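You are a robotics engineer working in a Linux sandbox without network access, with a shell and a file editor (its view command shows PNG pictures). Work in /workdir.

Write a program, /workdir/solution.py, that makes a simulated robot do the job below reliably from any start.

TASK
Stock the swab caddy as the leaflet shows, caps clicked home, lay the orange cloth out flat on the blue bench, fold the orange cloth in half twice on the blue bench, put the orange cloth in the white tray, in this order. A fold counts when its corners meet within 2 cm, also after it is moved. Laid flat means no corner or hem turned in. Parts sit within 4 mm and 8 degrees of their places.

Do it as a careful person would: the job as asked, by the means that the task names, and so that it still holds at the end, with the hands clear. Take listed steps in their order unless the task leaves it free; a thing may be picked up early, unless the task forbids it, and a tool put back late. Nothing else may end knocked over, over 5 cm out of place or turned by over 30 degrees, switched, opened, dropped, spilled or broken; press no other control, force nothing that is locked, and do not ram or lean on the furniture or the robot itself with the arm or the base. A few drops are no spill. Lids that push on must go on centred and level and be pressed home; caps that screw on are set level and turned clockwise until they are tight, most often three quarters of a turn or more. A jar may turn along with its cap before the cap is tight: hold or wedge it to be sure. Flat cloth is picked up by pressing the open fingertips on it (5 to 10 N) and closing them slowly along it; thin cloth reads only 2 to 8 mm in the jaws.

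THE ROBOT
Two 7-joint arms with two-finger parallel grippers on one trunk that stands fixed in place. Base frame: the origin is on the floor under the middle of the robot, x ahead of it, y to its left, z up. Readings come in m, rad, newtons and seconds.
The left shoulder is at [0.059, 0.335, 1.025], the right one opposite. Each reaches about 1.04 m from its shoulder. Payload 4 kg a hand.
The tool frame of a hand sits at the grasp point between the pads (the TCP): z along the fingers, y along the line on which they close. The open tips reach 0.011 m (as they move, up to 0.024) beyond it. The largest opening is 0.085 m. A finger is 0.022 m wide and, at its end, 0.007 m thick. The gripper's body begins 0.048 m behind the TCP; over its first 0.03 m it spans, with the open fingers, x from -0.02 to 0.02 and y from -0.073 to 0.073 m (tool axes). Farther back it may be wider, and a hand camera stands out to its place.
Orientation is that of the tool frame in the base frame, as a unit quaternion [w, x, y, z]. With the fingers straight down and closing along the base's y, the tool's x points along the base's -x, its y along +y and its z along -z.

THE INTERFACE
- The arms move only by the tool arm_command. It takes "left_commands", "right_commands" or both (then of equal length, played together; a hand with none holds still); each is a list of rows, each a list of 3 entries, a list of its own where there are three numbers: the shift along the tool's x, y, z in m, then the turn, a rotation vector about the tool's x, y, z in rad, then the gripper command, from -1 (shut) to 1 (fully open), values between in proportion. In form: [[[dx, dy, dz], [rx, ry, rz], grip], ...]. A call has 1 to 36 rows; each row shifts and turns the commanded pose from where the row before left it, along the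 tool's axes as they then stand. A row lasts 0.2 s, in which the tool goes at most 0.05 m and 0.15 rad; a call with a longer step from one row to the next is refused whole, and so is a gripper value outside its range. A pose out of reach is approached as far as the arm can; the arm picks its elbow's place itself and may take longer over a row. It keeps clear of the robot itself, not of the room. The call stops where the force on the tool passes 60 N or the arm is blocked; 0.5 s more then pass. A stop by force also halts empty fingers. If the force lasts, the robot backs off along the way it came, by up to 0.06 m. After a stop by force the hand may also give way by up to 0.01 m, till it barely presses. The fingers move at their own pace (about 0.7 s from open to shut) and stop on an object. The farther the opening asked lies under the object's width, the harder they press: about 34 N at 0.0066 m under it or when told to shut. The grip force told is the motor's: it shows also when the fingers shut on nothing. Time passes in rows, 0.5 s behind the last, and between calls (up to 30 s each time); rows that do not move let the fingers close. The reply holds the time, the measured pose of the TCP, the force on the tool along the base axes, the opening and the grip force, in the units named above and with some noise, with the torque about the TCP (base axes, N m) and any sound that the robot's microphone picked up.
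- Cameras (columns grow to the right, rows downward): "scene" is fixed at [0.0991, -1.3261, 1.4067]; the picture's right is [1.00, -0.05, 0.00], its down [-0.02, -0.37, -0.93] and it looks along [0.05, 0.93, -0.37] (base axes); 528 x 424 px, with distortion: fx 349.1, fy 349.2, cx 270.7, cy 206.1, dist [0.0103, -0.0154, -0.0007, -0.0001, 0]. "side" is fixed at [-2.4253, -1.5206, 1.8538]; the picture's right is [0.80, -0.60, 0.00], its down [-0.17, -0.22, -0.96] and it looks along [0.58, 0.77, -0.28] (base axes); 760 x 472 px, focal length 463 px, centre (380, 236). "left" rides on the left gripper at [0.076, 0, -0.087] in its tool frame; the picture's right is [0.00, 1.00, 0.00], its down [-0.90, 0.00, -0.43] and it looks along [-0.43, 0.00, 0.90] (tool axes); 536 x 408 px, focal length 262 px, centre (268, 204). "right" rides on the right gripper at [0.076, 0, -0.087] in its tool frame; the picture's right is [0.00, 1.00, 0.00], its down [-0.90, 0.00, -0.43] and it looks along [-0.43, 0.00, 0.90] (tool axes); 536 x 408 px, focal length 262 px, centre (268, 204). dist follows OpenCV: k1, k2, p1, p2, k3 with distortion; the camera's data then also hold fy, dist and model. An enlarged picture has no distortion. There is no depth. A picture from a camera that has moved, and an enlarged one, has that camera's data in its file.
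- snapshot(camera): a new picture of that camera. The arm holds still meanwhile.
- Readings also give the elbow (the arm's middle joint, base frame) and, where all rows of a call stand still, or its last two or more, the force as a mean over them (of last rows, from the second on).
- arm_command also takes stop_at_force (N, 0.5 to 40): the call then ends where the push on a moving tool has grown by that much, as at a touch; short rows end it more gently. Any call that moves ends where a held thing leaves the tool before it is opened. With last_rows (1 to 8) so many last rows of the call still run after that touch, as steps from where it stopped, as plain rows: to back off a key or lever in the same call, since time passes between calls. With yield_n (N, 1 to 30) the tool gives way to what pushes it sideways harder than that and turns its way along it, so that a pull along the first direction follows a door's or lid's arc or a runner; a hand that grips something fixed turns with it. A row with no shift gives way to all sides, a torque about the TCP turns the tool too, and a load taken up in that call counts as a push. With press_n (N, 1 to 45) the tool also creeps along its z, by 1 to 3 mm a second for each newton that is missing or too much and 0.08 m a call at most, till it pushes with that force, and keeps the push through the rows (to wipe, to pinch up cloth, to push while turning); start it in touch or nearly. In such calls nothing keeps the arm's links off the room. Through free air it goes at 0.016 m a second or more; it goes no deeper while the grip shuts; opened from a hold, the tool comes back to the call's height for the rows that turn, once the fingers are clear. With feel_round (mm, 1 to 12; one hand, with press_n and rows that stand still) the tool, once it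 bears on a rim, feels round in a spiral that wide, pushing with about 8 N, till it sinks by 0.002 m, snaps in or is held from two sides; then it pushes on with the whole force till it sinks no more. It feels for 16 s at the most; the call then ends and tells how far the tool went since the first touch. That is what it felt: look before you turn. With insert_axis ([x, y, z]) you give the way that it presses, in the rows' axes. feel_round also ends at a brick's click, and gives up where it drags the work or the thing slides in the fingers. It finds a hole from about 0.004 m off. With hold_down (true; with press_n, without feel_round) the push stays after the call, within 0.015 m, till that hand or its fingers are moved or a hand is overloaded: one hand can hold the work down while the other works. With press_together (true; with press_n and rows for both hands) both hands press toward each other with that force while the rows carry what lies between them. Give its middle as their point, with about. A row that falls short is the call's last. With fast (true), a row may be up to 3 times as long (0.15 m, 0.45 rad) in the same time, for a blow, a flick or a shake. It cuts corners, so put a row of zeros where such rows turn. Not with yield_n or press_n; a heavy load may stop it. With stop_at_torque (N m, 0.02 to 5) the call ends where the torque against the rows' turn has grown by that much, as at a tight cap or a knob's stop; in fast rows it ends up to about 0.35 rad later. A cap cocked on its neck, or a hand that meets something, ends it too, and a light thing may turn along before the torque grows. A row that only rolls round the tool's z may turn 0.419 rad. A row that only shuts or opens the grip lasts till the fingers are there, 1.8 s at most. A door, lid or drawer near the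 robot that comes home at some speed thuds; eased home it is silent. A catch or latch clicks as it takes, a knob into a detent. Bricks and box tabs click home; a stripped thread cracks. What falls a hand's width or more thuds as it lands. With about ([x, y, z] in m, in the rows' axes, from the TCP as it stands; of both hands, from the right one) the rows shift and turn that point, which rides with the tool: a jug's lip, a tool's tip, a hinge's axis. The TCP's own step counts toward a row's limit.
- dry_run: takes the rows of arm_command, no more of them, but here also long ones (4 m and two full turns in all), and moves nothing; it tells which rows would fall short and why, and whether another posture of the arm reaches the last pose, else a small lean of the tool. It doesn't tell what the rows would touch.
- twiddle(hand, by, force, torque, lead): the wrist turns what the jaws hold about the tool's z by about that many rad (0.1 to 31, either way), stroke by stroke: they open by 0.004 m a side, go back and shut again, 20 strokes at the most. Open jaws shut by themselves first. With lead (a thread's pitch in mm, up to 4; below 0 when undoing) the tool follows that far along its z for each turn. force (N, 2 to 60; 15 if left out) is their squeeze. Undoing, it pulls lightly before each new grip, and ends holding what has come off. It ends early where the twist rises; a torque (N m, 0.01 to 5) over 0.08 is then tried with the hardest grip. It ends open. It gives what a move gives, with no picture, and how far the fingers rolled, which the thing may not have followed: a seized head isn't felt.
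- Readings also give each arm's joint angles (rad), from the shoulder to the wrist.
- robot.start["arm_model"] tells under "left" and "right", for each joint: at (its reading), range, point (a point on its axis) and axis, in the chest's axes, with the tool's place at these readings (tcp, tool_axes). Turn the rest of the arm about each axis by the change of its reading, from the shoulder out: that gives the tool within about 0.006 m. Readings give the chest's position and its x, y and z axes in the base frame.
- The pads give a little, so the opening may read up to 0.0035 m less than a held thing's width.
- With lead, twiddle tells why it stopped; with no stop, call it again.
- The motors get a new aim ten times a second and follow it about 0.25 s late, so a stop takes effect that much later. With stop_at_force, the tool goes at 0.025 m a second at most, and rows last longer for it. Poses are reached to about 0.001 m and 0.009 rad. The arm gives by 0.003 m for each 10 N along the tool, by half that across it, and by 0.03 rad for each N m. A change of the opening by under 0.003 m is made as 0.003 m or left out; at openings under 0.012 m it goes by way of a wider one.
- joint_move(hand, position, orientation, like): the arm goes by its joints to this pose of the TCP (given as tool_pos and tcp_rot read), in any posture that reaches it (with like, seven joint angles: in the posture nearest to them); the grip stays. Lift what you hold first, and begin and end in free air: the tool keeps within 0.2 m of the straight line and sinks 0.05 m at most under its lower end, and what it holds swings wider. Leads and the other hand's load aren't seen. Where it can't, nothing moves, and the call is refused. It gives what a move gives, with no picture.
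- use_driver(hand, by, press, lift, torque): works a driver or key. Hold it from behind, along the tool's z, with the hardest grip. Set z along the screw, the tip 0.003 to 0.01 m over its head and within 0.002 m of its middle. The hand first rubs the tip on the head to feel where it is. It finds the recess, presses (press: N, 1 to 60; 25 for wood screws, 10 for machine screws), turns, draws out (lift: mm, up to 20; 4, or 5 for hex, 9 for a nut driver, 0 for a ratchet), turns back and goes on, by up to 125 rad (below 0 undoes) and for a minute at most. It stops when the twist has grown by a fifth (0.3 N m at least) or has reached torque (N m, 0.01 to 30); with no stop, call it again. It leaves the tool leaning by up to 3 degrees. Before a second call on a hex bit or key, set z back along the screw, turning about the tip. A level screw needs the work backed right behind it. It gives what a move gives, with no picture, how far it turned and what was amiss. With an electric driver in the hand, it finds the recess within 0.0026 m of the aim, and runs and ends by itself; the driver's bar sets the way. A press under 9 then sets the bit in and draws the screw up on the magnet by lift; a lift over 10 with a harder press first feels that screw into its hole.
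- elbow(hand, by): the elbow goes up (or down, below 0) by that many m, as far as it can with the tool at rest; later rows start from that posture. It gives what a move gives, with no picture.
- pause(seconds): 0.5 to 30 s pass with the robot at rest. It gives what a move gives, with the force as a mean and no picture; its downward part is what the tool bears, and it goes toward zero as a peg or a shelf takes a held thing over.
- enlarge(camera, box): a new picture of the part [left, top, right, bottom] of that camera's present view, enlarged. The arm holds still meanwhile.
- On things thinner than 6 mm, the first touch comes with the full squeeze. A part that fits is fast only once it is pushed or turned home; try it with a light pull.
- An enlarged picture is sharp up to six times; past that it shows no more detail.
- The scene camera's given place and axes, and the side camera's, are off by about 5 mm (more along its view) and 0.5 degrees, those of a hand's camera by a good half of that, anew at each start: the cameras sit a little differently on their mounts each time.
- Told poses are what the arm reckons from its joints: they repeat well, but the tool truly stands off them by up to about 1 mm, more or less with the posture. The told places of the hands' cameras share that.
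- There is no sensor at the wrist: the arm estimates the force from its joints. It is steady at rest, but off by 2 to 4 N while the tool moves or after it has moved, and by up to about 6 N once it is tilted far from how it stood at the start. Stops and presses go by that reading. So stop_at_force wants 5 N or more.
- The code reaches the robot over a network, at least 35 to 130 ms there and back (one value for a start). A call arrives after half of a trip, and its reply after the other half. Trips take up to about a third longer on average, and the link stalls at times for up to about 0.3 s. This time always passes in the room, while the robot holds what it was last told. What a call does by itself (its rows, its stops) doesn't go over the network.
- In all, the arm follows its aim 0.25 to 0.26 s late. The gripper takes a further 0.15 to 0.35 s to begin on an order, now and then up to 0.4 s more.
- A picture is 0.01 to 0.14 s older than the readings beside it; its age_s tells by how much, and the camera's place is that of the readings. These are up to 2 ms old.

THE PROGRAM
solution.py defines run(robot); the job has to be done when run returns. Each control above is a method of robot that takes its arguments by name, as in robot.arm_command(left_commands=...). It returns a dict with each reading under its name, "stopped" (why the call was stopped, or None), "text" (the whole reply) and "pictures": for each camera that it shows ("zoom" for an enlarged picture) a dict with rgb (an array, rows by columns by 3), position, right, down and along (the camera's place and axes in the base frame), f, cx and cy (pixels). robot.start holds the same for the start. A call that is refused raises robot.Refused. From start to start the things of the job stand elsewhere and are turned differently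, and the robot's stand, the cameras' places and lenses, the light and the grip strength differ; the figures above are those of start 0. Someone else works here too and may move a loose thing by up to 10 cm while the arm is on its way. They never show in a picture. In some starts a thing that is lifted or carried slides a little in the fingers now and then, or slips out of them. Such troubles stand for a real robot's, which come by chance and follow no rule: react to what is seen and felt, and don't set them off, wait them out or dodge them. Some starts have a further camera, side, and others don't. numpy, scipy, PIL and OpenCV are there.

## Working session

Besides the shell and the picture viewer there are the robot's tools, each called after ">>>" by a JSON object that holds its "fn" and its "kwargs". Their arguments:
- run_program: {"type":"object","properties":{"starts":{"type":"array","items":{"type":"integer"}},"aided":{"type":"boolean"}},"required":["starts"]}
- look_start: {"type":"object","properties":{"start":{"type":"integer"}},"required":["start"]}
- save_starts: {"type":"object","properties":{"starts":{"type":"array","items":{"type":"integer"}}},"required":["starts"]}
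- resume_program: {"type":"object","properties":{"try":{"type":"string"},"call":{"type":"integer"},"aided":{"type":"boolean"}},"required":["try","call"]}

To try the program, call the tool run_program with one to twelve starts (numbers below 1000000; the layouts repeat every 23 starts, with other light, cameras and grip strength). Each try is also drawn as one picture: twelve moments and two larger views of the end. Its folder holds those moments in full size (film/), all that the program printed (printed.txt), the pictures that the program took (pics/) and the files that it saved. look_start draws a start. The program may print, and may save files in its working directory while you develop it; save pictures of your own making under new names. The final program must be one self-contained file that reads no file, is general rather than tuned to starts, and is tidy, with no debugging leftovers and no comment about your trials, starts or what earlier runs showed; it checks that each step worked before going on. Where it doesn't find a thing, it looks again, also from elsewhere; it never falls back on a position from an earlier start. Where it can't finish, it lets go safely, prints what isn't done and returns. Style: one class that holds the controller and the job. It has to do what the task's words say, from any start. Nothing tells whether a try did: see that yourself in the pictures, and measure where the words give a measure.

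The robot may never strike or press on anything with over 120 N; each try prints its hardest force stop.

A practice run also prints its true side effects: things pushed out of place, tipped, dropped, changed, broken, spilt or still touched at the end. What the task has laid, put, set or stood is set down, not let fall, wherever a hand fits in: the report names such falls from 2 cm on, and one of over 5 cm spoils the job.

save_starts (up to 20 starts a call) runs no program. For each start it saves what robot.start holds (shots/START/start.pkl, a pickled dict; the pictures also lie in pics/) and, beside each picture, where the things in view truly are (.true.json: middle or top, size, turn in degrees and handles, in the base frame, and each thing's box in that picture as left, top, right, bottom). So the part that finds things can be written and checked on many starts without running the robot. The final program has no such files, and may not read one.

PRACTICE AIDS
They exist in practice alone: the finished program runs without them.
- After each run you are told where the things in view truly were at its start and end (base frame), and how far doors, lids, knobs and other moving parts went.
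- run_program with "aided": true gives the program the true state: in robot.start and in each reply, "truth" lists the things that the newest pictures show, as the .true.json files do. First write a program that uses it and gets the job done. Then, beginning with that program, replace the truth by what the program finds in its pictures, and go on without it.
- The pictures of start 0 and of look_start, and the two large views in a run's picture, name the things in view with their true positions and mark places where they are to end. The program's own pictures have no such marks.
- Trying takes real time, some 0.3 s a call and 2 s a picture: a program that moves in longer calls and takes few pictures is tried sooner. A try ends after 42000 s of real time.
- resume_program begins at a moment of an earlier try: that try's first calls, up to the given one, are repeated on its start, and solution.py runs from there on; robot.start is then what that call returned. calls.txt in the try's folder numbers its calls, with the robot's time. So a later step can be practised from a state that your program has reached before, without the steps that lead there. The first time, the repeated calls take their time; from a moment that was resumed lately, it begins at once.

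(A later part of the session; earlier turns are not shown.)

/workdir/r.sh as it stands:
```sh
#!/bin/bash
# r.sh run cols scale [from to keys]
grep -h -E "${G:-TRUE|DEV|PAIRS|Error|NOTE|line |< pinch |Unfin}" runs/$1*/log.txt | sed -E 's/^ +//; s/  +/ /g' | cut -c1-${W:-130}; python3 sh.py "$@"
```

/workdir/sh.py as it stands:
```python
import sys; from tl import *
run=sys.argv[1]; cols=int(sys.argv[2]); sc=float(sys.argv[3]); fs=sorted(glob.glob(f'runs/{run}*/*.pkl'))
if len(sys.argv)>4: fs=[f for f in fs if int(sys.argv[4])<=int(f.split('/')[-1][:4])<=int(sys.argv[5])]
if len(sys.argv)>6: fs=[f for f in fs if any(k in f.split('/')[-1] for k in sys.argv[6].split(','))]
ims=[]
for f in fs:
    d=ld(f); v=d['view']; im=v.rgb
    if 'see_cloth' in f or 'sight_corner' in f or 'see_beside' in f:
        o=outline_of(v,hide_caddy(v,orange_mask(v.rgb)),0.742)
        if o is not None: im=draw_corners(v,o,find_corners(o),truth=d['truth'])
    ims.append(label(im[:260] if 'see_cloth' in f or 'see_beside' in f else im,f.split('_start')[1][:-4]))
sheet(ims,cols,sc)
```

>>> {"fn": "resume_program", "kwargs": {"try": "039_start1", "call": 46, "aided": true}}

```text
start 1: the program ran to its end; ended at 175 s after 23 calls; force stops 0; side effects: none; picture: runs/041_start1/film.png
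truly, at the start (base frame, m): alcohol spray middle [0.685, 0.375, 0.799], turned -90.0 degrees; swab tube middle [0.6, 0.375, 0.785], turned -90.0 degrees; swab tube middle [0.6, 0.325, 0.785], turned -90.0 degrees; inspection torch middle [0.685, 0.25, 0.79], turned -90.0 degrees; die brush middle [0.689, 0.19, 0.754], turned -90.0 degrees; test strip vial middle [0.733, 0.33, 0.776], turned -90.0 degrees; spray cap middle [0.685, 0.312, 0.762], turned -90.0 degrees; test swab middle [0.6, 0.257, 0.786], turned -90.0 degrees; test swab middle [0.603, 0.204, 0.786], turned -90.0 degrees; orange cloth middle [0.745, -0.082, 0.76], its own corners [[0.823, -0.037, 0.741], [0.801, -0.12, 0.741], [0.777, -0.111, 0.785], [0.708, 0.019, 0.741]], 24% lying open; blue bench top [0.81, 0.05, 0.74], turned -90.0 degrees; white tray top [0.743, -0.4, 0.744], turned -65.0 degrees; caddy board middle [0.71, 0.29, 0.769], turned -90.0 degrees; swab caddy middle [0.81, 0.29, 0.765], turned -90.0 degrees; cloth tray middle [0.743, -0.4, 0.752], turned -65.0 degrees
truly, at the end (base frame, m): alcohol spray middle [0.685, 0.375, 0.799], turned -90.0 degrees; swab tube middle [0.6, 0.375, 0.785], turned -90.0 degrees; swab tube middle [0.6, 0.325, 0.785], turned -90.0 degrees; inspection torch middle [0.685, 0.25, 0.79], turned -90.0 degrees; die brush middle [0.689, 0.19, 0.754], turned -90.0 degrees; test strip vial middle [0.733, 0.33, 0.776], turned -90.0 degrees; spray cap middle [0.685, 0.312, 0.762], turned -90.0 degrees; test swab middle [0.6, 0.257, 0.786], turned -90.0 degrees; test swab middle [0.603, 0.204, 0.786], turned -90.0 degrees; orange cloth middle [0.665, -0.025, 0.742], its own corners [[0.784, -0.183, 0.752], [0.497, -0.149, 0.741], [0.549, 0.142, 0.741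], [0.826, 0.094, 0.741]], 97% lying open; blue bench top [0.81, 0.05, 0.74], turned -90.0 degrees; white tray top [0.743, -0.4, 0.744], turned -65.0 degrees; cloth tray middle [0.743, -0.4, 0.752], turned -65.0 degrees; caddy board middle [0.71, 0.29, 0.769], turned -90.0 degrees; swab caddy middle [0.81, 0.29, 0.765], turned -90.0 degrees
truly, parts that move: pink mailer front wall turns from 90 (shut) to 0 (open) degrees: 0 at the start, 0 to 0 on the way, 0 at the end
```

```bash
cd /workdir && W=250 ./r.sh 041 3 0.8; tail -1 runs/041*/calls.txt
```

```text
TRUE seen [[840,-159,11],[551,-130,1],[605,163,1],[841,117,1]] open 0.92 top 25 
NOTE area 0.871 sides [294. 291. 294. 291.] gaps [14. 4. 14. 42.] front 0.516 lane -0.025
NOTE present [0.5683 0.0144] 8.02
NOTE slide z 0.0134
TRUE seen [[784,-183,12],[497,-149,1],[549,142,1],[826,94,1]] open 0.97 top 17 
NOTE area 0.913 sides [294. 293. 294. 293.] gaps [12. 5. 11. 11.] front 0.516 lane -0.025
NOTE box [[ 0.5341 0.1402] [ 0.4913 -0.1505] [ 0.7815 -0.1933] [ 0.8243 0.0975]]
NOTE edge [ 0.4952 -0.3123 0.8693] (0.8, -0.7, 1.3)
NOTE faces (0, 0) ((1.3, 1.4, -0.5), (0.3, -0.4, 1.9)) ([0.4843 0.3154 0.953 ], [ 0.4974 -0.3032 0.8654])
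TRUE gripped [[784,-183,12],[497,-149,1],[549,142,1],[826,94,1]] open 0.97 top 17 
69 175.4 s snapshot
```

View /workdir/v/m.png

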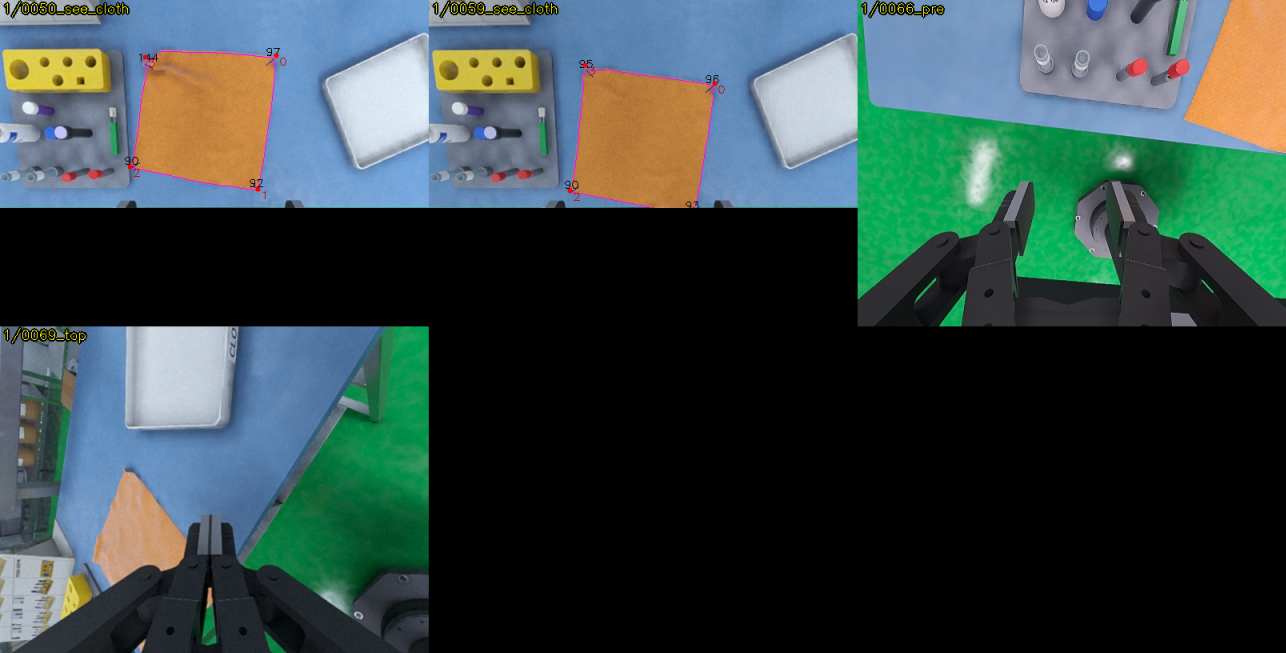

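```bash
cd /workdir && ls && ls src && wc -l src/*.py x*.py && cat src/1_geometry.py
```

```text
__pycache__
base.py
build.sh
cad.py
ed.py
kin.py
lg.sh
mont.py
old
pics
r.sh
runs
sh.py
shots
solution.py
src
start0
summ.py
t.py
tl.py
v
x1.py
x2.py
x_cad.py
x_cl.py
1_geometry.py
2_caddy.py
3_cloth.py
4_robot.py
5_stock.py
6_cloth.py
9_end.py
dev.py
lib.py
   180 src/1_geometry.py
   291 src/2_caddy.py
   126 src/3_cloth.py
   109 src/4_robot.py
   364 src/5_stock.py
   195 src/6_cloth.py
    13 src/9_end.py
    57 src/dev.py
  1278 src/lib.py
     8 x1.py
     1 x2.py
    16 x_cad.py
    44 x_cl.py
  2682 total
"""Stocks the swab caddy, lays the orange cloth flat, folds it twice and puts it in the tray."""
from types import SimpleNamespace

import cv2
import numpy as np
from scipy import ndimage
from scipy.optimize import least_squares
from scipy.spatial.transform import Rotation

HANDS = ("left", "right")
SIDE = {"left": 1.0, "right": -1.0}
UP = np.array([0.0, 0.0, 1.0])
FINGERS_DOWN = Rotation.from_euler("x", np.pi)
ELBOW_UP = [-0.1, 0.5, -0.6, 1.4, 0.3, 1.1, -0.5]
WRIST_BEHIND_TCP = 0.3095
WRIST_REACH = 0.722
CAMERA_IN_TOOL = np.array([0.076, 0.0, -0.087])
CAMERA_PITCH = 25.5
FULL_OPENING = 0.085
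TOUCH_FORCE = 6.0


class Unfinished(Exception):
    """A step that could not be completed."""


# ---------------------------------------------------------------- geometry

def heading(degrees):
    angle = np.radians(degrees)
    return np.stack([np.cos(angle), np.sin(angle)], -1)


def bearing(vector):
    return float(np.degrees(np.arctan2(vector[1], vector[0])))


def length(vector):
    return np.linalg.norm(vector, axis=-1)


def unit(vector):
    return vector / (length(vector)[..., None] + 1e-12)


def at_height(xy, z):
    xy = np.asarray(xy, float)[..., :2]
    return np.concatenate([xy, np.broadcast_to(z, xy.shape[:-1])[..., None]], -1)


def grid(xs, ys):
    return np.stack(np.meshgrid(xs, ys, indexing="ij"), -1).reshape(-1, 2)


def ramp(value, low, high):
    return np.clip((value - low) / (high - low), 0.0, 1.0)


def attitude(spin, lean=0.0, toward=None):
    """A hand's attitude: its spin about the vertical and the lean of its fingers along x and y, in degrees."""
    return np.r_[spin, lean * heading(spin if toward is None else toward)]


def spin_along(direction, hand="left"):
    """The spin that turns the camera's side of the hand this way, within what the wrist can turn."""
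    return SIDE[hand] * ((SIDE[hand] * bearing(direction) + 205) % 360 - 205)


def turned(vector, degrees):
    c, s = heading(degrees)
    return np.asarray(vector)[..., :2] @ [[c, s], [-s, c]]


def angle_between(first, second):
    return (bearing(second) - bearing(first) + 180) % 360 - 180


def rotation_of(angles):
    lean = Rotation.from_rotvec([angles[2], -angles[1], 0.0], degrees=True)
    return lean * Rotation.from_euler("z", angles[0], degrees=True) * FINGERS_DOWN


def attitude_of(rotation):
    fingers = rotation.apply(UP)
    lean = np.degrees(np.arctan2(length(fingers[:2]), -fingers[2])) * heading(bearing(fingers))
    upright = Rotation.from_rotvec([lean[1], -lean[0], 0.0], degrees=True).inv() * rotation
    return np.r_[bearing(upright.apply([1.0, 0.0, 0.0])), lean]


def shoulder(hand):
    return np.array([0.059, 0.335 * SIDE[hand], 1.025])


def overreach(hand, position, angles):
    """By how much this pose lies beyond the arm's reach; below zero if it is within."""
    return length(position - WRIST_BEHIND_TCP * rotation_of(angles).apply(UP) - shoulder(hand)) - WRIST_REACH


def within_reach(hand, position, angles):
    """This pose, with the fingers leaned outward as far as the arm needs to reach it."""
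    outward = np.r_[0.0, unit((position - shoulder(hand))[:2])]
    trials = [angles + extra * outward for extra in range(0, 60, 2)]
    return position, next((trial for trial in trials if overreach(hand, position, trial) < -0.005), trials[-1])


def fingertip_depth(opening):
    """How far the fingertips stand beyond the TCP at this opening."""
    return np.sqrt(0.0575 ** 2 - (opening / 2 - 0.0057) ** 2) - 0.033


def fingertips_at(spot, angles):
    """The pose in which the lowest edge of the shut fingertips lies on this spot."""
    rotation = rotation_of(angles)
    edge = -0.011 * np.clip(10 * rotation.apply([1.0, 0.0, 0.0])[2], -1, 1)
    return spot - rotation.apply([edge, 0.0, fingertip_depth(0.0)]), angles


def hand_points(opening):
    """Points on the fingers, the gripper's body and its camera, in the tool frame."""
    half, tip = opening / 2, fingertip_depth(opening)
    profile = np.array([(0.011, half + 0.0075, tip), (0.011, half + 0.0075, tip - 0.018),
                        (0.011, half + 0.014, tip - 0.022), (0.0135, half + 0.016, tip - 0.037),
                        (0.0135, half + 0.031, tip - 0.048), (0.02, 0.069, -0.068), (0.02, 0.069, -0.09)])
    points = []
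    for x, y, z in np.linspace(profile[:-1], profile[1:], 4).reshape(-1, 3):
        ys = np.linspace(half if z > tip - 0.045 else 0.0, y, 3)
        points.append(at_height(grid([-x, 0.0, x], np.r_[ys, -ys]), z))
    for z in np.arange(-0.07, -0.32, -0.025):
        points.append(at_height((0.04 if z > -0.14 else 0.05) * heading(np.arange(0, 360, 30)), z))
    for z in (-0.11, -0.077):
        points.append(at_height(grid([0.056, 0.076, 0.096], np.linspace(-0.045, 0.045, 5)), z))
    return np.concatenate(points)


def clearance(points, obstacles):
    """The least distance of these points from upright cylinders, given as rows of x, y, radius and top."""
    beside = length(points[:, None, :2] - obstacles[:, :2]) - obstacles[:, 2]
    return np.maximum(beside, points[:, 2:] - obstacles[:, 3]).min()


def viewpoint(target, angles, distance, row):
    """The TCP position from which a hand's camera sees the target at this distance and picture row."""
    pitch = np.radians(CAMERA_PITCH) + np.arctan((row - 204) / 262)
    return target - rotation_of(angles).apply(CAMERA_IN_TOOL + distance * np.array([-np.sin(pitch), 0, np.cos(pitch)]))


# ---------------------------------------------------------------- pictures

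def view_of(picture, mount):
    """A picture with its camera's place, corrected by the shift and turn of the camera on its mount."""
    axes = np.array([picture["right"], picture["down"], picture["along"]], float).T
    return SimpleNamespace(
        picture=picture, rgb=picture["rgb"], f=picture["f"], centre=np.array([picture["cx"], picture["cy"]]),
        position=np.array(picture["position"]) + axes @ mount[:3],
        axes=axes @ Rotation.from_rotvec(mount[3:]).as_matrix())


def project(view, points):
    local = (np.asarray(points) - view.position) @ view.axes
    return view.centre + view.f * local[..., :2] / np.maximum(local[..., 2:], 1e-3)


def on_plane(view, pixels, z):
    rays = at_height((np.asarray(pixels, float) - view.centre) / view.f, 1.0) @ view.axes.T
    return view.position + rays * ((z - view.position[2]) / rays[..., 2])[..., None]


def sample(view, image, points):
    """The image's values where these points show; nan outside it."""
    if image.ndim == 3:
        return np.stack([sample(view, image[..., c], points) for c in range(image.shape[2])], -1)
    pixels = project(view, points) - 0.5
    return ndimage.map_coordinates(image, [pixels[..., 1], pixels[..., 0]], np.float32, order=1, cval=np.nan)


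def above_fingers(view):
    """A mask of the picture's rows that the hand's own fingers never cover."""
    rows = (np.arange(view.rgb.shape[0]) - view.centre[1]) / view.f < 0.12
    return np.repeat(rows[:, None], view.rgb.shape[1], 1)
```

```bash
cd /workdir && cat src/4_robot.py && cat src/dev.py && cat build.sh && cat r.sh
```

```text
class Job:
    """The controller of both arms and the job that they do."""

    def __init__(self, robot):
        self.robot = robot
        self.state = robot.start
        self.opening = {hand: FULL_OPENING for hand in HANDS}
        self.mount = {hand: np.zeros(6) for hand in HANDS}
        self.clicked = False
        self.caddy = None
        self.grey = None
        self.bench = None
        self.loose = []
        self.holders = []
        self.stocked = []
        self.held = None
        self.tray = None
        self.front = None

    # ------------------------------------------------------------ moving

    def pose(self, hand):
        w, x, y, z = self.state[hand + "_tcp_rot"]
        spin, *lean = attitude_of(Rotation.from_quat([x, y, z, w]))
        return np.array(self.state[hand + "_tool_pos"]), np.r_[spin_along(heading(spin), hand), lean]

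    def row(self, hand, shift=(0, 0, 0), turn=(0, 0, 0)):
        grip = float(np.clip(2 * self.opening[hand] / FULL_OPENING - 1, -1, 1))
        return [[float(value) for value in shift], [float(value) for value in turn], grip]

    def play(self, rows, **options):
        """Plays the rows of one or both hands; False if the call was stopped."""
        for first in range(0, len(next(iter(rows.values()))), 36):
            commands = {hand + "_commands": rows[hand][first:first + 36] for hand in rows}
            self.state = self.robot.arm_command(**commands, **options)
            self.clicked = self.clicked or "snap" in str(self.state.get("heard"))
            if self.state["stopped"]:
                return False
        return True

    def move_both(self, *stages, step=0.04, **options):
        """Moves through stages, each of which gives some hands a position and an attitude."""
        poses = {hand: self.pose(hand) for stage in stages for hand in stage}
        rows = {hand: [] for hand in poses}
        for stage in stages:
            goals = {**poses, **stage}
            count = max(max(length(np.subtract(goals[hand][0], poses[hand][0])) / step,
                            length(goals[hand][1] - poses[hand][1]) / min(7.5, 250 * step), 1) for hand in poses)
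            count = int(np.ceil(count))
            for hand in poses:
                shift = np.subtract(goals[hand][0], poses[hand][0]) / count
                turns = [rotation_of(angles) for angles in np.linspace(poses[hand][1], goals[hand][1], count + 1)]
                rows[hand] += [self.row(hand, before.inv().apply(shift), (before.inv() * after).as_rotvec())
                               for before, after in zip(turns, turns[1:])]
            poses = goals
        return self.play(rows, **options)

    def move(self, hand, *poses, **options):
        return self.move_both(*[{hand: pose} for pose in poses], **options)

    def shift(self, hand, offset, **options):
        position, angles = self.pose(hand)
        return self.move(hand, (position + offset, angles), **options)

    def feel(self, hand, position, angles, force=TOUCH_FORCE):
        """Moves slowly toward a pose; False if the hand met something on the way."""
        return self.move(hand, (position, angles), step=0.005, stop_at_force=force)

    def travel(self, hand, position, angles, over):
        """Goes to a pose by way of a height that clears whatever stands on the bench."""
        here, now = self.pose(hand)
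        way = [within_reach(hand, at_height(point, over), turn)
               for point, turn in ((here, now), (position, angles)) if point[2] < over - 0.005]
        return self.move(hand, *way, (position, angles))

    def set_opening(self, hands, opening):
        self.opening.update({hand: opening for hand in hands})
        self.play({hand: [self.row(hand)] for hand in hands})

    def get_ready(self, hand):
        """Brings the hand before its shoulder, camera outward, in a posture that is free to turn both ways."""
        x, y, z, w = rotation_of(attitude(0, 10)).as_quat()
        self.state = self.robot.joint_move(hand=hand, position=[0.52, 0.28 * SIDE[hand], 1.02],
                                           orientation=[float(value) for value in (w, x, y, z)], like=ELBOW_UP)

    def park(self, *hands):
        """Takes the hands up and back before their shoulders."""
        poses = {hand: self.pose(hand) for hand in hands}
        self.move_both({hand: within_reach(hand, at_height(position, max(position[2], self.bench + 0.19)), angles)
                        for hand, (position, angles) in poses.items()},
                       {hand: ([0.48, 0.34 * SIDE[hand], 1.0], attitude(0, 10)) for hand in hands})

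    # ------------------------------------------------------------ looking

    def look(self, hand, target=None, radius=None):
        """A picture from the hand at rest, enlarged around the target if there is one."""
        self.state = self.robot.pause(seconds=0.5)
        if target is None:
            return view_of(self.robot.snapshot(camera=hand)["pictures"][hand], self.mount[hand])
        position, angles = self.pose(hand)
        local = rotation_of(angles).inv().apply(target - position) - CAMERA_IN_TOOL
        c, s = heading(CAMERA_PITCH)
        depth = local @ [-s, 0, c]
        half = np.clip(262 * radius / depth, 34, 204) * np.array([536 / 408, 1])
        middle = np.clip([268, 204] + 262 * np.array([local[1], local @ [-c, 0, -s]]) / depth, half, [536, 408] - half)
        box = [int(round(value)) for value in np.r_[middle - half, middle + half]]
        return view_of(self.robot.enlarge(camera=hand, box=box)["pictures"]["zoom"], self.mount[hand])



# ======================= development harness =======================
import pickle as _pk, sys as _sys, time as _time, functools as _ft, traceback as _tb
np.set_printoptions(precision=4, suppress=True, linewidth=200)
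_LOG = open('log.txt', 'w', buffering=1)
_STACK = []
def _fmt(v):
    if isinstance(v, SimpleNamespace):
        if hasattr(v, 'rgb'): return '<view>'
        return '{' + ' '.join(f'{k}={_fmt(x)}' for k, x in vars(v).items()) + '}'
    if isinstance(v, np.ndarray): return np.array2string(v, precision=4).replace('\n', '') if v.size < 13 else f'<{v.shape}>'
    if isinstance(v, (tuple, list)): return '(' + ', '.join(map(_fmt, v)) + ')' if len(v) < 13 else f'<{len(v)} items>'
    if isinstance(v, dict): return '<pic>' if 'rgb' in v else '{' + ' '.join(f'{k}:{_fmt(x)}' for k, x in v.items()) + '}'
    if isinstance(v, (float, np.floating)): return f'{v:.4g}'
    if callable(v): return '<f>'
    return str(v)
def note(*a): print('  ' * len(_STACK) + ' '.join(map(_fmt, a)), file=_LOG)
class _Proxy:
    def __init__(s, robot): s._r = robot; s.start = robot.start; s.Refused = robot.Refused; s.n = DEV.get('first', 0); s.truth = robot.start.get('truth'); s.job = None
    def __getattr__(s, name):
        def call(**k):
            r = getattr(s._r, name)(**k); s.n += 1
            if r.get('truth'): s.truth = r['truth']
            if name in ('snapshot', 'enlarge'):
                p = r['pictures']['zoom' if name == 'enlarge' else k['camera']]; tag = '%04d_%s' % (s.n, _STACK[-1] if _STACK else 'top')
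                _pk.dump(dict(pic=p, truth=r.get('truth'), cam=k['camera'], job={a: b for a, b in vars(s.job).items() if a != 'robot' and a != 'state'}, state={a: b for a, b in s.job.state.items() if a != 'pictures'}), open(tag + '.pkl', 'wb'))
                note('#%d' % s.n, 'pic', tag); DEV.get('on_pic', lambda *a: 0)(s, r)
            elif name != 'pause' and 'time' in r:
                hs = [h for h in HANDS if h + '_commands' in k or k.get('hand') == h]
                note('#%d' % s.n, 't%.1f' % r['time'], *['%s %s F%s op %.4f' % (h[0], r[h + '_tool_pos'], r[h + '_force'], r[h + '_opening']) for h in hs],
                     *['%s=%s' % (a, _fmt(b)) for a, b in k.items() if a in ('stop_at_force', 'press_n', 'feel_round')], ('STOP ' + r['stopped'][:70]) if r['stopped'] else '', ('HEARD ' + str(r['heard'])) if r.get('heard') else '')
            return r
        return call
def _trace(f, name):
    @_ft.wraps(f)
    def g(*a, **k):
        note('>', name, *[x for x in a if not isinstance(x, Job)]); _STACK.append(name)
        try: r = f(*a, **k)
        finally: _STACK.pop()
        note('<', name, r); DEV.get('after_' + name, lambda *a: 0)(r, *a); return r
    return g
def _trace1(f, name):
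    def g(*a, **k):
        r = f(*a, **k); note('=', name, [x for x in a if isinstance(x, (str, bool))], r); return r
    return g
DEV = {}
def _install():
    quiet = {'pose', 'row', 'play', 'move', 'move_both', 'shift', 'feel', 'travel', 'set_opening', 'look', 'seat', 'obstacles', 'hold_position', 'room', 'holds', 'note_grip', 'tell_colours', 'cloth_mask', 'cloth_outline', 'has_cloth', 'park','lane','fingertips','abreast','plan_pair', 'pinch_angles', 'run', '__init__'} | DEV.get('quiet', set())
    for n, f in list(vars(Job).items()):
        if callable(f) and n not in quiet: setattr(Job, n, _trace(f, n))
    for n in ['fit_caddy', 'find_part', 'find_rim', 'find_held'] + DEV.get('loud', []): globals()[n] = _trace1(globals()[n], n)
def run(robot):
    _install(); p = _Proxy(robot); job = Job(p); p.job = job
    try: DEV.get('main', Job.run)(job)
    except Exception:
        note(_tb.format_exc()); raise
#!/bin/bash
# build.sh           -> clean solution.py
# build.sh dev [x.py] -> with the logging harness (and an experiment file)
cd /workdir; cat src/[0-9]*.py > src/lib.py
if [ "$1" = dev ]; then cat src/lib.py src/dev.py $2 > solution.py; else cp src/lib.py solution.py; fi
python3 -m py_compile solution.py && wc -l solution.py
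#!/bin/bash
# r.sh run cols scale [from to keys]
grep -h -E "${G:-TRUE|DEV|PAIRS|Error|NOTE|line |< pinch |Unfin}" runs/$1*/log.txt | sed -E 's/^ +//; s/  +/ /g' | cut -c1-${W:-130}; python3 sh.py "$@"
```

```bash
cd /workdir && cat src/3_cloth.py && cat src/6_cloth.py
```

```text
# ---------------------------------------------------------------- the cloth and the tray

CLOTH_SIDE = 0.3
OUTLINE_STEP = 0.002
PINCH_OPENING = 0.036
PINCH_INSET = 0.01
PINCH_FORCE = 7
NARROW = 0.235
SIDE_CHORD = 0.265
TRAY_HALF = (0.11, 0.105)
TRAY_HEIGHT = 0.025


def cross(a, b):
    return a[..., 0] * b[..., 1] - a[..., 1] * b[..., 0]


def orange_mask(rgb):
    r, g, b = np.moveaxis(cv2.GaussianBlur(np.float32(rgb), (0, 0), 0.8) + 1, -1, 0)
    return (r > 1.25 * b) & (r > 80) & (g - b > 0.12 * (r - b)) & ((g - b < 0.7 * (r - b)) | (r > 245))


def outline_of(view, mask, z):
    """The outline of the mask's largest patch on this plane, anticlockwise in even steps, or None."""
    contours = cv2.findContours(cv2.morphologyEx(np.uint8(mask), cv2.MORPH_OPEN, np.ones((2, 2))),
                                cv2.RETR_EXTERNAL, cv2.CHAIN_APPROX_NONE)[0]
    contour = max(contours, key=cv2.contourArea, default=[])
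    if len(contour) < 60:
        return None
    points = on_plane(view, ndimage.gaussian_filter1d(contour[:, 0] + 0.0, 1.0, axis=0, mode="wrap"), z)[:, :2]
    points = points if area_of(points) > 0 else points[::-1]
    run = np.r_[0.0, np.cumsum(length(np.roll(points, -1, 0) - points))]
    steps = np.arange(0.0, run[-1], OUTLINE_STEP)
    return np.stack([np.interp(steps, run[:-1], points[:, axis], period=run[-1]) for axis in (0, 1)], -1)


def area_of(outline):
    return cross(outline, np.roll(outline, -1, 0)).sum() / 2


def find_corners(outline):
    """The outline's outward corners, each with its index, tip, inward direction and angle."""
    ahead, behind = (unit(np.roll(outline, -steps, 0) - outline) for steps in (10, -10))
    angles = np.degrees(np.arctan2(cross(ahead, behind), (ahead * behind).sum(1))) % 360
    corners = []
    for index in np.flatnonzero((angles == ndimage.minimum_filter1d(angles, 21, mode="wrap")) & (angles < 140)):
        edges = [np.take(outline, index + way * np.arange(4, 28), 0, mode="wrap") for way in (1, -1)]
        ways = [unit(edge[12:].mean(0) - edge[:12].mean(0)) for edge in edges]
        corners.append(SimpleNamespace(index=index, tip=outline[index], inward=unit(ways[0] + ways[1]),
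                                       angle=angle_between(*ways) % 360))
    return [corner for corner in corners if corner.angle < 150]


def edge_point(outline, index):
    """A point of the outline, described as a corner of 180 degrees."""
    points = np.take(outline, index + np.arange(-7, 8), 0, mode="wrap")
    return SimpleNamespace(index=index % len(outline), tip=points[7], inward=turned(unit(points[-1] - points[0]), 90),
                           angle=180.0)


def edge_end(outline, index, way, longest):
    """The corner or point at which the edge that runs this way from an outline point is no longer straight."""
    edge = np.take(outline, index + way * np.arange(int(longest / OUTLINE_STEP) + 20), 0, mode="wrap") - outline[index]
    count = next(count for count in range(len(edge), 0, -1)
                 if np.abs(cross(edge[:count], unit(edge[count - 1]))).max() < 0.018)
    ends = [corner for corner in find_corners(outline)
            if max(count - 35, 10) < way * (corner.index - index) % len(outline) < count]
    return min(ends, key=lambda corner: corner.angle, default=edge_point(outline, index + way * (count - 20)))


def find_hems(outline):
    """The straight edges that begin at a square corner, best first, as their two ends in anticlockwise order."""
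    hems = []
    for corner in find_corners(outline):
        for way in (1, -1):
            end = edge_end(outline, corner.index, way, CLOTH_SIDE)
            span = (end.tip - corner.tip) * way
            if abs(corner.angle - 90) < 16 and 0.16 < length(span) < CLOTH_SIDE + 0.03:
                worth = length(span) - 0.001 * (abs(corner.angle - 90) + min(abs(end.angle - 90), 40))
                hems.append((worth - 0.06 * unit(span)[1], (corner, end)[::way]))
    return [ends for _, ends in sorted(hems, key=lambda hem: -hem[0])]


def fit_rectangle(outline):
    """The corners of the least rectangle round an outline, anticlockwise from the near left one."""
    box = np.float64(cv2.boxPoints(cv2.minAreaRect(np.float32(outline))))
    box = box if area_of(box) > 0 else box[::-1]
    return np.roll(box, -np.argmax(box[:, 1] - box[:, 0]), 0)


def find_bench_edge(view, bench):
    """The x at which the blue top begins."""
    xs = np.arange(0.35, 0.8, 0.002)
    r, g, b = sample(view, view.rgb, at_height(grid(xs, np.linspace(-0.3, 0.3, 31)), bench)).T
    blue = ((b > 1.1 * r) & (b > g) & (b > 90)).reshape(len(xs), -1).mean(1)
    return xs[np.argmax(np.cumsum(0.3 - blue))] + 0.01


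def is_flat(outline):
    """Whether the outline is the cloth's whole square, with no corner or hem turned in."""
    box = fit_rectangle(outline)
    border = np.linspace(box, np.roll(box, -1, 0), 12).reshape(-1, 2)
    return (np.abs(length(box - np.roll(box, -1, 0)) - CLOTH_SIDE).max() < 0.012
            and length(border[:, None] - outline).min(1).max() < 0.016)


def find_tray(view, bench):
    """The tray's pose (x, y, height of its rim and yaw) where the picture shows it pale on blue, or None."""
    r, _, b = np.moveaxis(np.float32(view.rgb) + 1, -1, 0)
    tint = np.where(above_fingers(view) & ~orange_mask(view.rgb), r / b, np.nan)
    step, z = 0.003, bench + TRAY_HEIGHT
    xs, ys, ticks = np.arange(0.4, 1.1, step), np.arange(-0.7, 0.1, step), step * np.arange(-60, 61)
    plan = sample(view, tint, at_height(grid(xs, ys), z)).reshape(len(xs), -1)
    blue = np.nanpercentile(plan, 30)
    pale = np.float32(np.nan_to_num(2 * ramp((plan - blue) / (1 - blue), 0.35, 0.65) - 1))
    best_score, best = 0.45, None
    for yaw in np.arange(0, 180, 3):
        beyond = (np.abs(turned(grid(ticks, ticks), -yaw)) - TRAY_HALF).max(1).reshape(len(ticks), -1)
        kernel = np.float32(-np.sign(beyond) * (np.abs(beyond) < 0.012))
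        scores = cv2.filter2D(pale, -1, kernel / np.abs(kernel).sum(), borderType=cv2.BORDER_CONSTANT)
        row, column = np.unravel_index(scores.argmax(), scores.shape)
        if scores.max() > best_score:
            best_score, best = scores.max(), np.array([xs[row], ys[column], z, yaw])
    return best


    # ------------------------------------------------------------ seeing the cloth

    def cloth_mask(self, view):
        """The cloth's pixels, without the caddy whose yellow is near its colour."""
        mask = np.uint8(orange_mask(view.rgb))
        block = from_caddy(self.caddy, grid([-1, 1], [-1, 1]) * np.add(CADDY_HALF, 0.006))
        cv2.fillConvexPoly(mask, cv2.convexHull(np.int32(project(view, np.r_[block, block - CADDY_HEIGHT * UP]))), 0)
        return mask

    def cloth_outline(self, view):
        return outline_of(view, self.cloth_mask(view), self.bench + 0.002)

    def see_cloth(self):
        """The cloth's outline from above, with the hands clear of it; the tray and the bench are noted on the way."""
        self.opening.update(left=FULL_OPENING, right=FULL_OPENING)
        self.park("left", "right")
        self.move("right", ([0.63, -0.03, self.bench + 0.37], attitude(0, 18)))
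        view = self.look("right")
        tray = find_tray(view, self.bench)
        self.tray = self.tray if tray is None else tray
        self.front = self.front or find_bench_edge(view, self.bench)
        return self.cloth_outline(view)

    def lane(self):
        """The y of the middle of the free strip of bench between the caddy's board and the tray."""
        square = grid([-1, 1], [-1, 1])
        board = from_caddy(self.caddy, BOARD_MIDDLE + square * BOARD_HALF)[:, 1].min()
        tray = -np.inf if self.tray is None else from_caddy(self.tray, square * TRAY_HALF)[:, 1].max()
        return max((board + tray) / 2, board - CLOTH_SIDE / 2 - 0.04)

    # ------------------------------------------------------------ pinching the cloth

    def pinch_angles(self, hand, corner, facing):
        """The attitude for shutting the fingers along a corner's middle line, the camera facing this way; or None."""
        spin = spin_along(turned(corner.inward, np.copysign(90, cross(corner.inward, facing))), hand)
        spot, obstacles = at_height(corner.tip + PINCH_INSET * corner.inward, self.bench), self.obstacles()[1:]
        for lean in sorted(range(-35, 36, 5), key=abs):
            position, angles = fingertips_at(spot, attitude(spin, lean))
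            if (-195 < SIDE[hand] * spin < 150 and overreach(hand, position + 0.05 * UP, angles) < -0.003 and
                    clearance(rotation_of(angles).apply(hand_points(PINCH_OPENING)) + position, obstacles) > 0.004):
                return angles
        return None

    def sight_corner(self, hand, corner):
        """A corner seen again from close above, and the outline; None for it if it is no longer there."""
        outline = self.cloth_outline(self.look(hand, at_height(corner.tip, self.bench), 0.08))
        if outline is None:
            return None
        nearest = edge_point(outline, np.argmin(length(outline - corner.tip)))
        found = [other for other in (find_corners(outline) if corner.angle < 180 else []) + [nearest]
                 if length(other.tip - corner.tip) < 0.025 and other.inward @ corner.inward > 0.8]
        return found[0] if found else None

    def pinch(self, hand, corner, angles):
        """Presses the open fingertips on a corner and shuts them along the cloth; False if they hold nothing."""
        def above(rise):
            return fingertips_at(at_height(corner.tip + PINCH_INSET * corner.inward, self.bench + rise), angles)

        self.opening[hand] = PINCH_OPENING
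        self.move(hand, within_reach(hand, *above(0.13)), within_reach(hand, *above(0.08)))
        corner = self.sight_corner(hand, corner)
        if corner is None:
            return False
        self.move(hand, above(0.04), above(0.003), step=0.02)
        rows = [self.row(hand)] * 2
        for self.opening[hand] in np.linspace(PINCH_OPENING, 0.0, 10)[1:]:
            rows.append(self.row(hand))
        if not self.play({hand: rows + [self.row(hand)] * 2}, press_n=PINCH_FORCE):
            self.set_opening([hand], 0.0)
        return self.has_cloth(hand)

    def has_cloth(self, hand):
        return self.opening[hand] == 0 and 0.0007 < self.state[hand + "_opening"] < 0.014

    def fingertips(self, hand):
        position, angles = self.pose(hand)
        return position + fingertip_depth(0.0) * rotation_of(angles).apply(UP)

    def plan_pair(self, ends):
        """For two ends of an edge, the corner and attitude of each hand; None if they cannot both be pinched."""
        corners = dict(zip(HANDS, sorted(ends, key=lambda corner: -corner.tip[1])))
        span = corners["left"].tip - corners["right"].tip
        outward = span if length(span) < NARROW else -span
        plan = {hand: (corners[hand], self.pinch_angles(hand, corners[hand], SIDE[hand] * outward)) for hand in HANDS}
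        return plan if unit(span)[1] > 0.4 and all(angles is not None for _, angles in plan.values()) else None

    def pinch_pair(self, plan):
        """Pinches with one hand and then the other; False if either holds nothing."""
        self.move_both({hand: within_reach(hand, at_height(corner.tip + [-0.03, 0.1 * SIDE[hand]], self.bench + 0.22), angles)
                        for hand, (corner, angles) in plan.items()})
        for hand, (corner, angles) in plan.items():
            if not self.pinch(hand, corner, angles):
                return False
            self.shift(hand, 0.006 * UP)
        return True

    def abreast(self, x, y, height, chord, lean=0.0, way=0.0, sweep=0.0):
        """Poses for both hands side by side, their fingertips a chord apart about this point and facing this way."""
        poses = {}
        for hand in HANDS:
            spot = at_height([x, y] + SIDE[hand] * chord / 2 * heading(way + 90), self.bench + height)
            spin = way + self.facing * SIDE[hand] * 90 + SIDE[hand] * sweep
            poses[hand] = within_reach(hand, *fingertips_at(spot, attitude(spin, lean, way)))
        return poses

    # ------------------------------------------------------------ laying the cloth flat

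    def stretch(self):
        """Lifts the cloth between both hands and draws it taut; gives the length at which it just goes slack."""
        chord = length(self.fingertips("left") - self.fingertips("right")) - 0.01
        x, y = self.front + 0.05, self.lane()
        self.move_both({hand: within_reach(hand, at_height(self.pose(hand)[0], self.bench + 0.2), self.pose(hand)[1])
                        for hand in HANDS}, self.abreast(x, y, 0.33, chord), step=0.025)
        self.move_both(self.abreast(x, y, 0.33, 0.44), step=0.004, stop_at_force=5)
        return length(self.fingertips("left") - self.fingertips("right")) - 0.022

    def spread(self, lead):
        """Draws the cloth up over the bench's edge, which combs it out, taking new corners till it holds a whole side."""
        for tries_left in (2, 1, 0):
            chord, y, other = self.stretch(), self.lane(), HANDS[lead == "left"]
            way = -SIDE[lead] * np.degrees(np.arccos(min(0.27 / chord, 1.0)))
            y += SIDE[lead] * max(0.25 - chord, 0.0) / 2 * (self.facing < 0)
            end = self.front + CLOTH_SIDE + 0.005 - chord / 2 * abs(heading(way)[1])
            self.move_both(self.abreast(self.front - 0.12, y, 0.33, chord), self.abreast(self.front - 0.12, y, 0.1, chord),
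                           self.abreast(self.front, y, 0.08, chord), self.abreast(self.front + 0.1, y, 0.07, chord, 5),
                           self.abreast(end - 0.015, y, 0.02, chord, 24, way, SWEEP),
                           self.abreast(end, y, 0.008, chord - (0.008 if abs(chord - SIDE_CHORD) < 0.015 else 0.025), 27, way, SWEEP), step=0.02)
            if abs(chord - SIDE_CHORD) < 0.015 or not tries_left:
                break
            self.release(other)
            if not self.pinch_neighbour(other, lead):
                break
            lead = other
        self.release(*HANDS)

    def release(self, *hands):
        """Opens the fingers a little and lifts them off the cloth."""
        self.set_opening(hands, 0.025)
        self.move_both({hand: within_reach(hand, self.pose(hand)[0] + 0.06 * UP, self.pose(hand)[1]) for hand in hands},
                       step=0.015)

    def see_beside(self, hand):
        """The outline of the cloth while the other hand holds it, seen from this hand's side of the lane."""
        position, angles = self.pose(hand)
        self.move(hand, within_reach(hand, at_height(position, max(position[2], self.bench + 0.17)), angles),
                  ([self.front + 0.07, self.lane() + 0.07 * SIDE[hand], self.bench + 0.22], attitude(0, 12)))
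        return self.cloth_outline(self.look(hand))

    def pinch_neighbour(self, hand, holder):
        """Pinches the square corner that lies a side's length from where the other hand holds; False if that failed."""
        held = self.fingertips(holder)[:2]
        corners = [corner for corner in find_corners(self.see_beside(hand))
                   if abs(corner.angle - 90) < 20 and 0.2 < length(corner.tip - held) < CLOTH_SIDE + 0.02]
        corner = max(corners, key=lambda corner: SIDE[holder] * corner.tip[1], default=None)
        angles = corner and self.pinch_angles(hand, corner, held - corner.tip)
        self.facing = -1
        return angles is not None and self.pinch(hand, corner, angles)

    def open_up(self, outline):
        """Trails the heap out from its sharpest corner, takes an edge near the far end and spreads it between them."""
        corners = sorted(find_corners(outline), key=lambda corner: corner.angle)
        trials = ((hand, corner, self.pinch_angles(hand, corner, facing)) for corner in corners for hand in HANDS
                  for facing in ([-1, 0], [1, 0]) for facing in [np.array(facing)])
        hand, corner, angles = next((trial for trial in trials if trial[2] is not None), (None, None, None))
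        if hand is None:
            raise Unfinished("no corner of the cloth can be reached")
        other, side = HANDS[hand == "left"], SIDE[hand]
        self.park(other)
        if not self.pinch(hand, corner, angles):
            return
        x, y, hanging = self.front + 0.13, self.lane(), attitude(-90 * side)
        self.move(hand, within_reach(hand, self.pose(hand)[0] + 0.15 * UP, angles),
                  *[within_reach(hand, np.array([x, y + side * aside, self.bench + height]), hanging)
                    for aside, height in ((-0.08, 0.46), (-0.04, 0.39), (0.22, 0.17))], step=0.02)
        outline = self.see_beside(other)
        corner = edge_end(outline, np.argmin(side * outline[:, 1]), -int(side), 0.11)
        angles = self.pinch_angles(other, corner, np.array([0, side]))
        self.facing = -1
        if self.pinch(other, corner, angles):
            self.spread(hand)

    def lay_flat(self):
        for _ in range(ROUNDS):
            outline = self.see_cloth()
            if is_flat(outline):
                return outline
            plan = next(filter(None, map(self.plan_pair, find_hems(outline))), None)
            if plan is None:
                self.open_up(outline)
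            else:
                self.facing = 1 if length(plan["left"][0].tip - plan["right"][0].tip) < NARROW else -1
                if self.pinch_pair(plan):
                    self.spread(min(HANDS, key=lambda hand: abs(plan[hand][0].angle - 90)))
```

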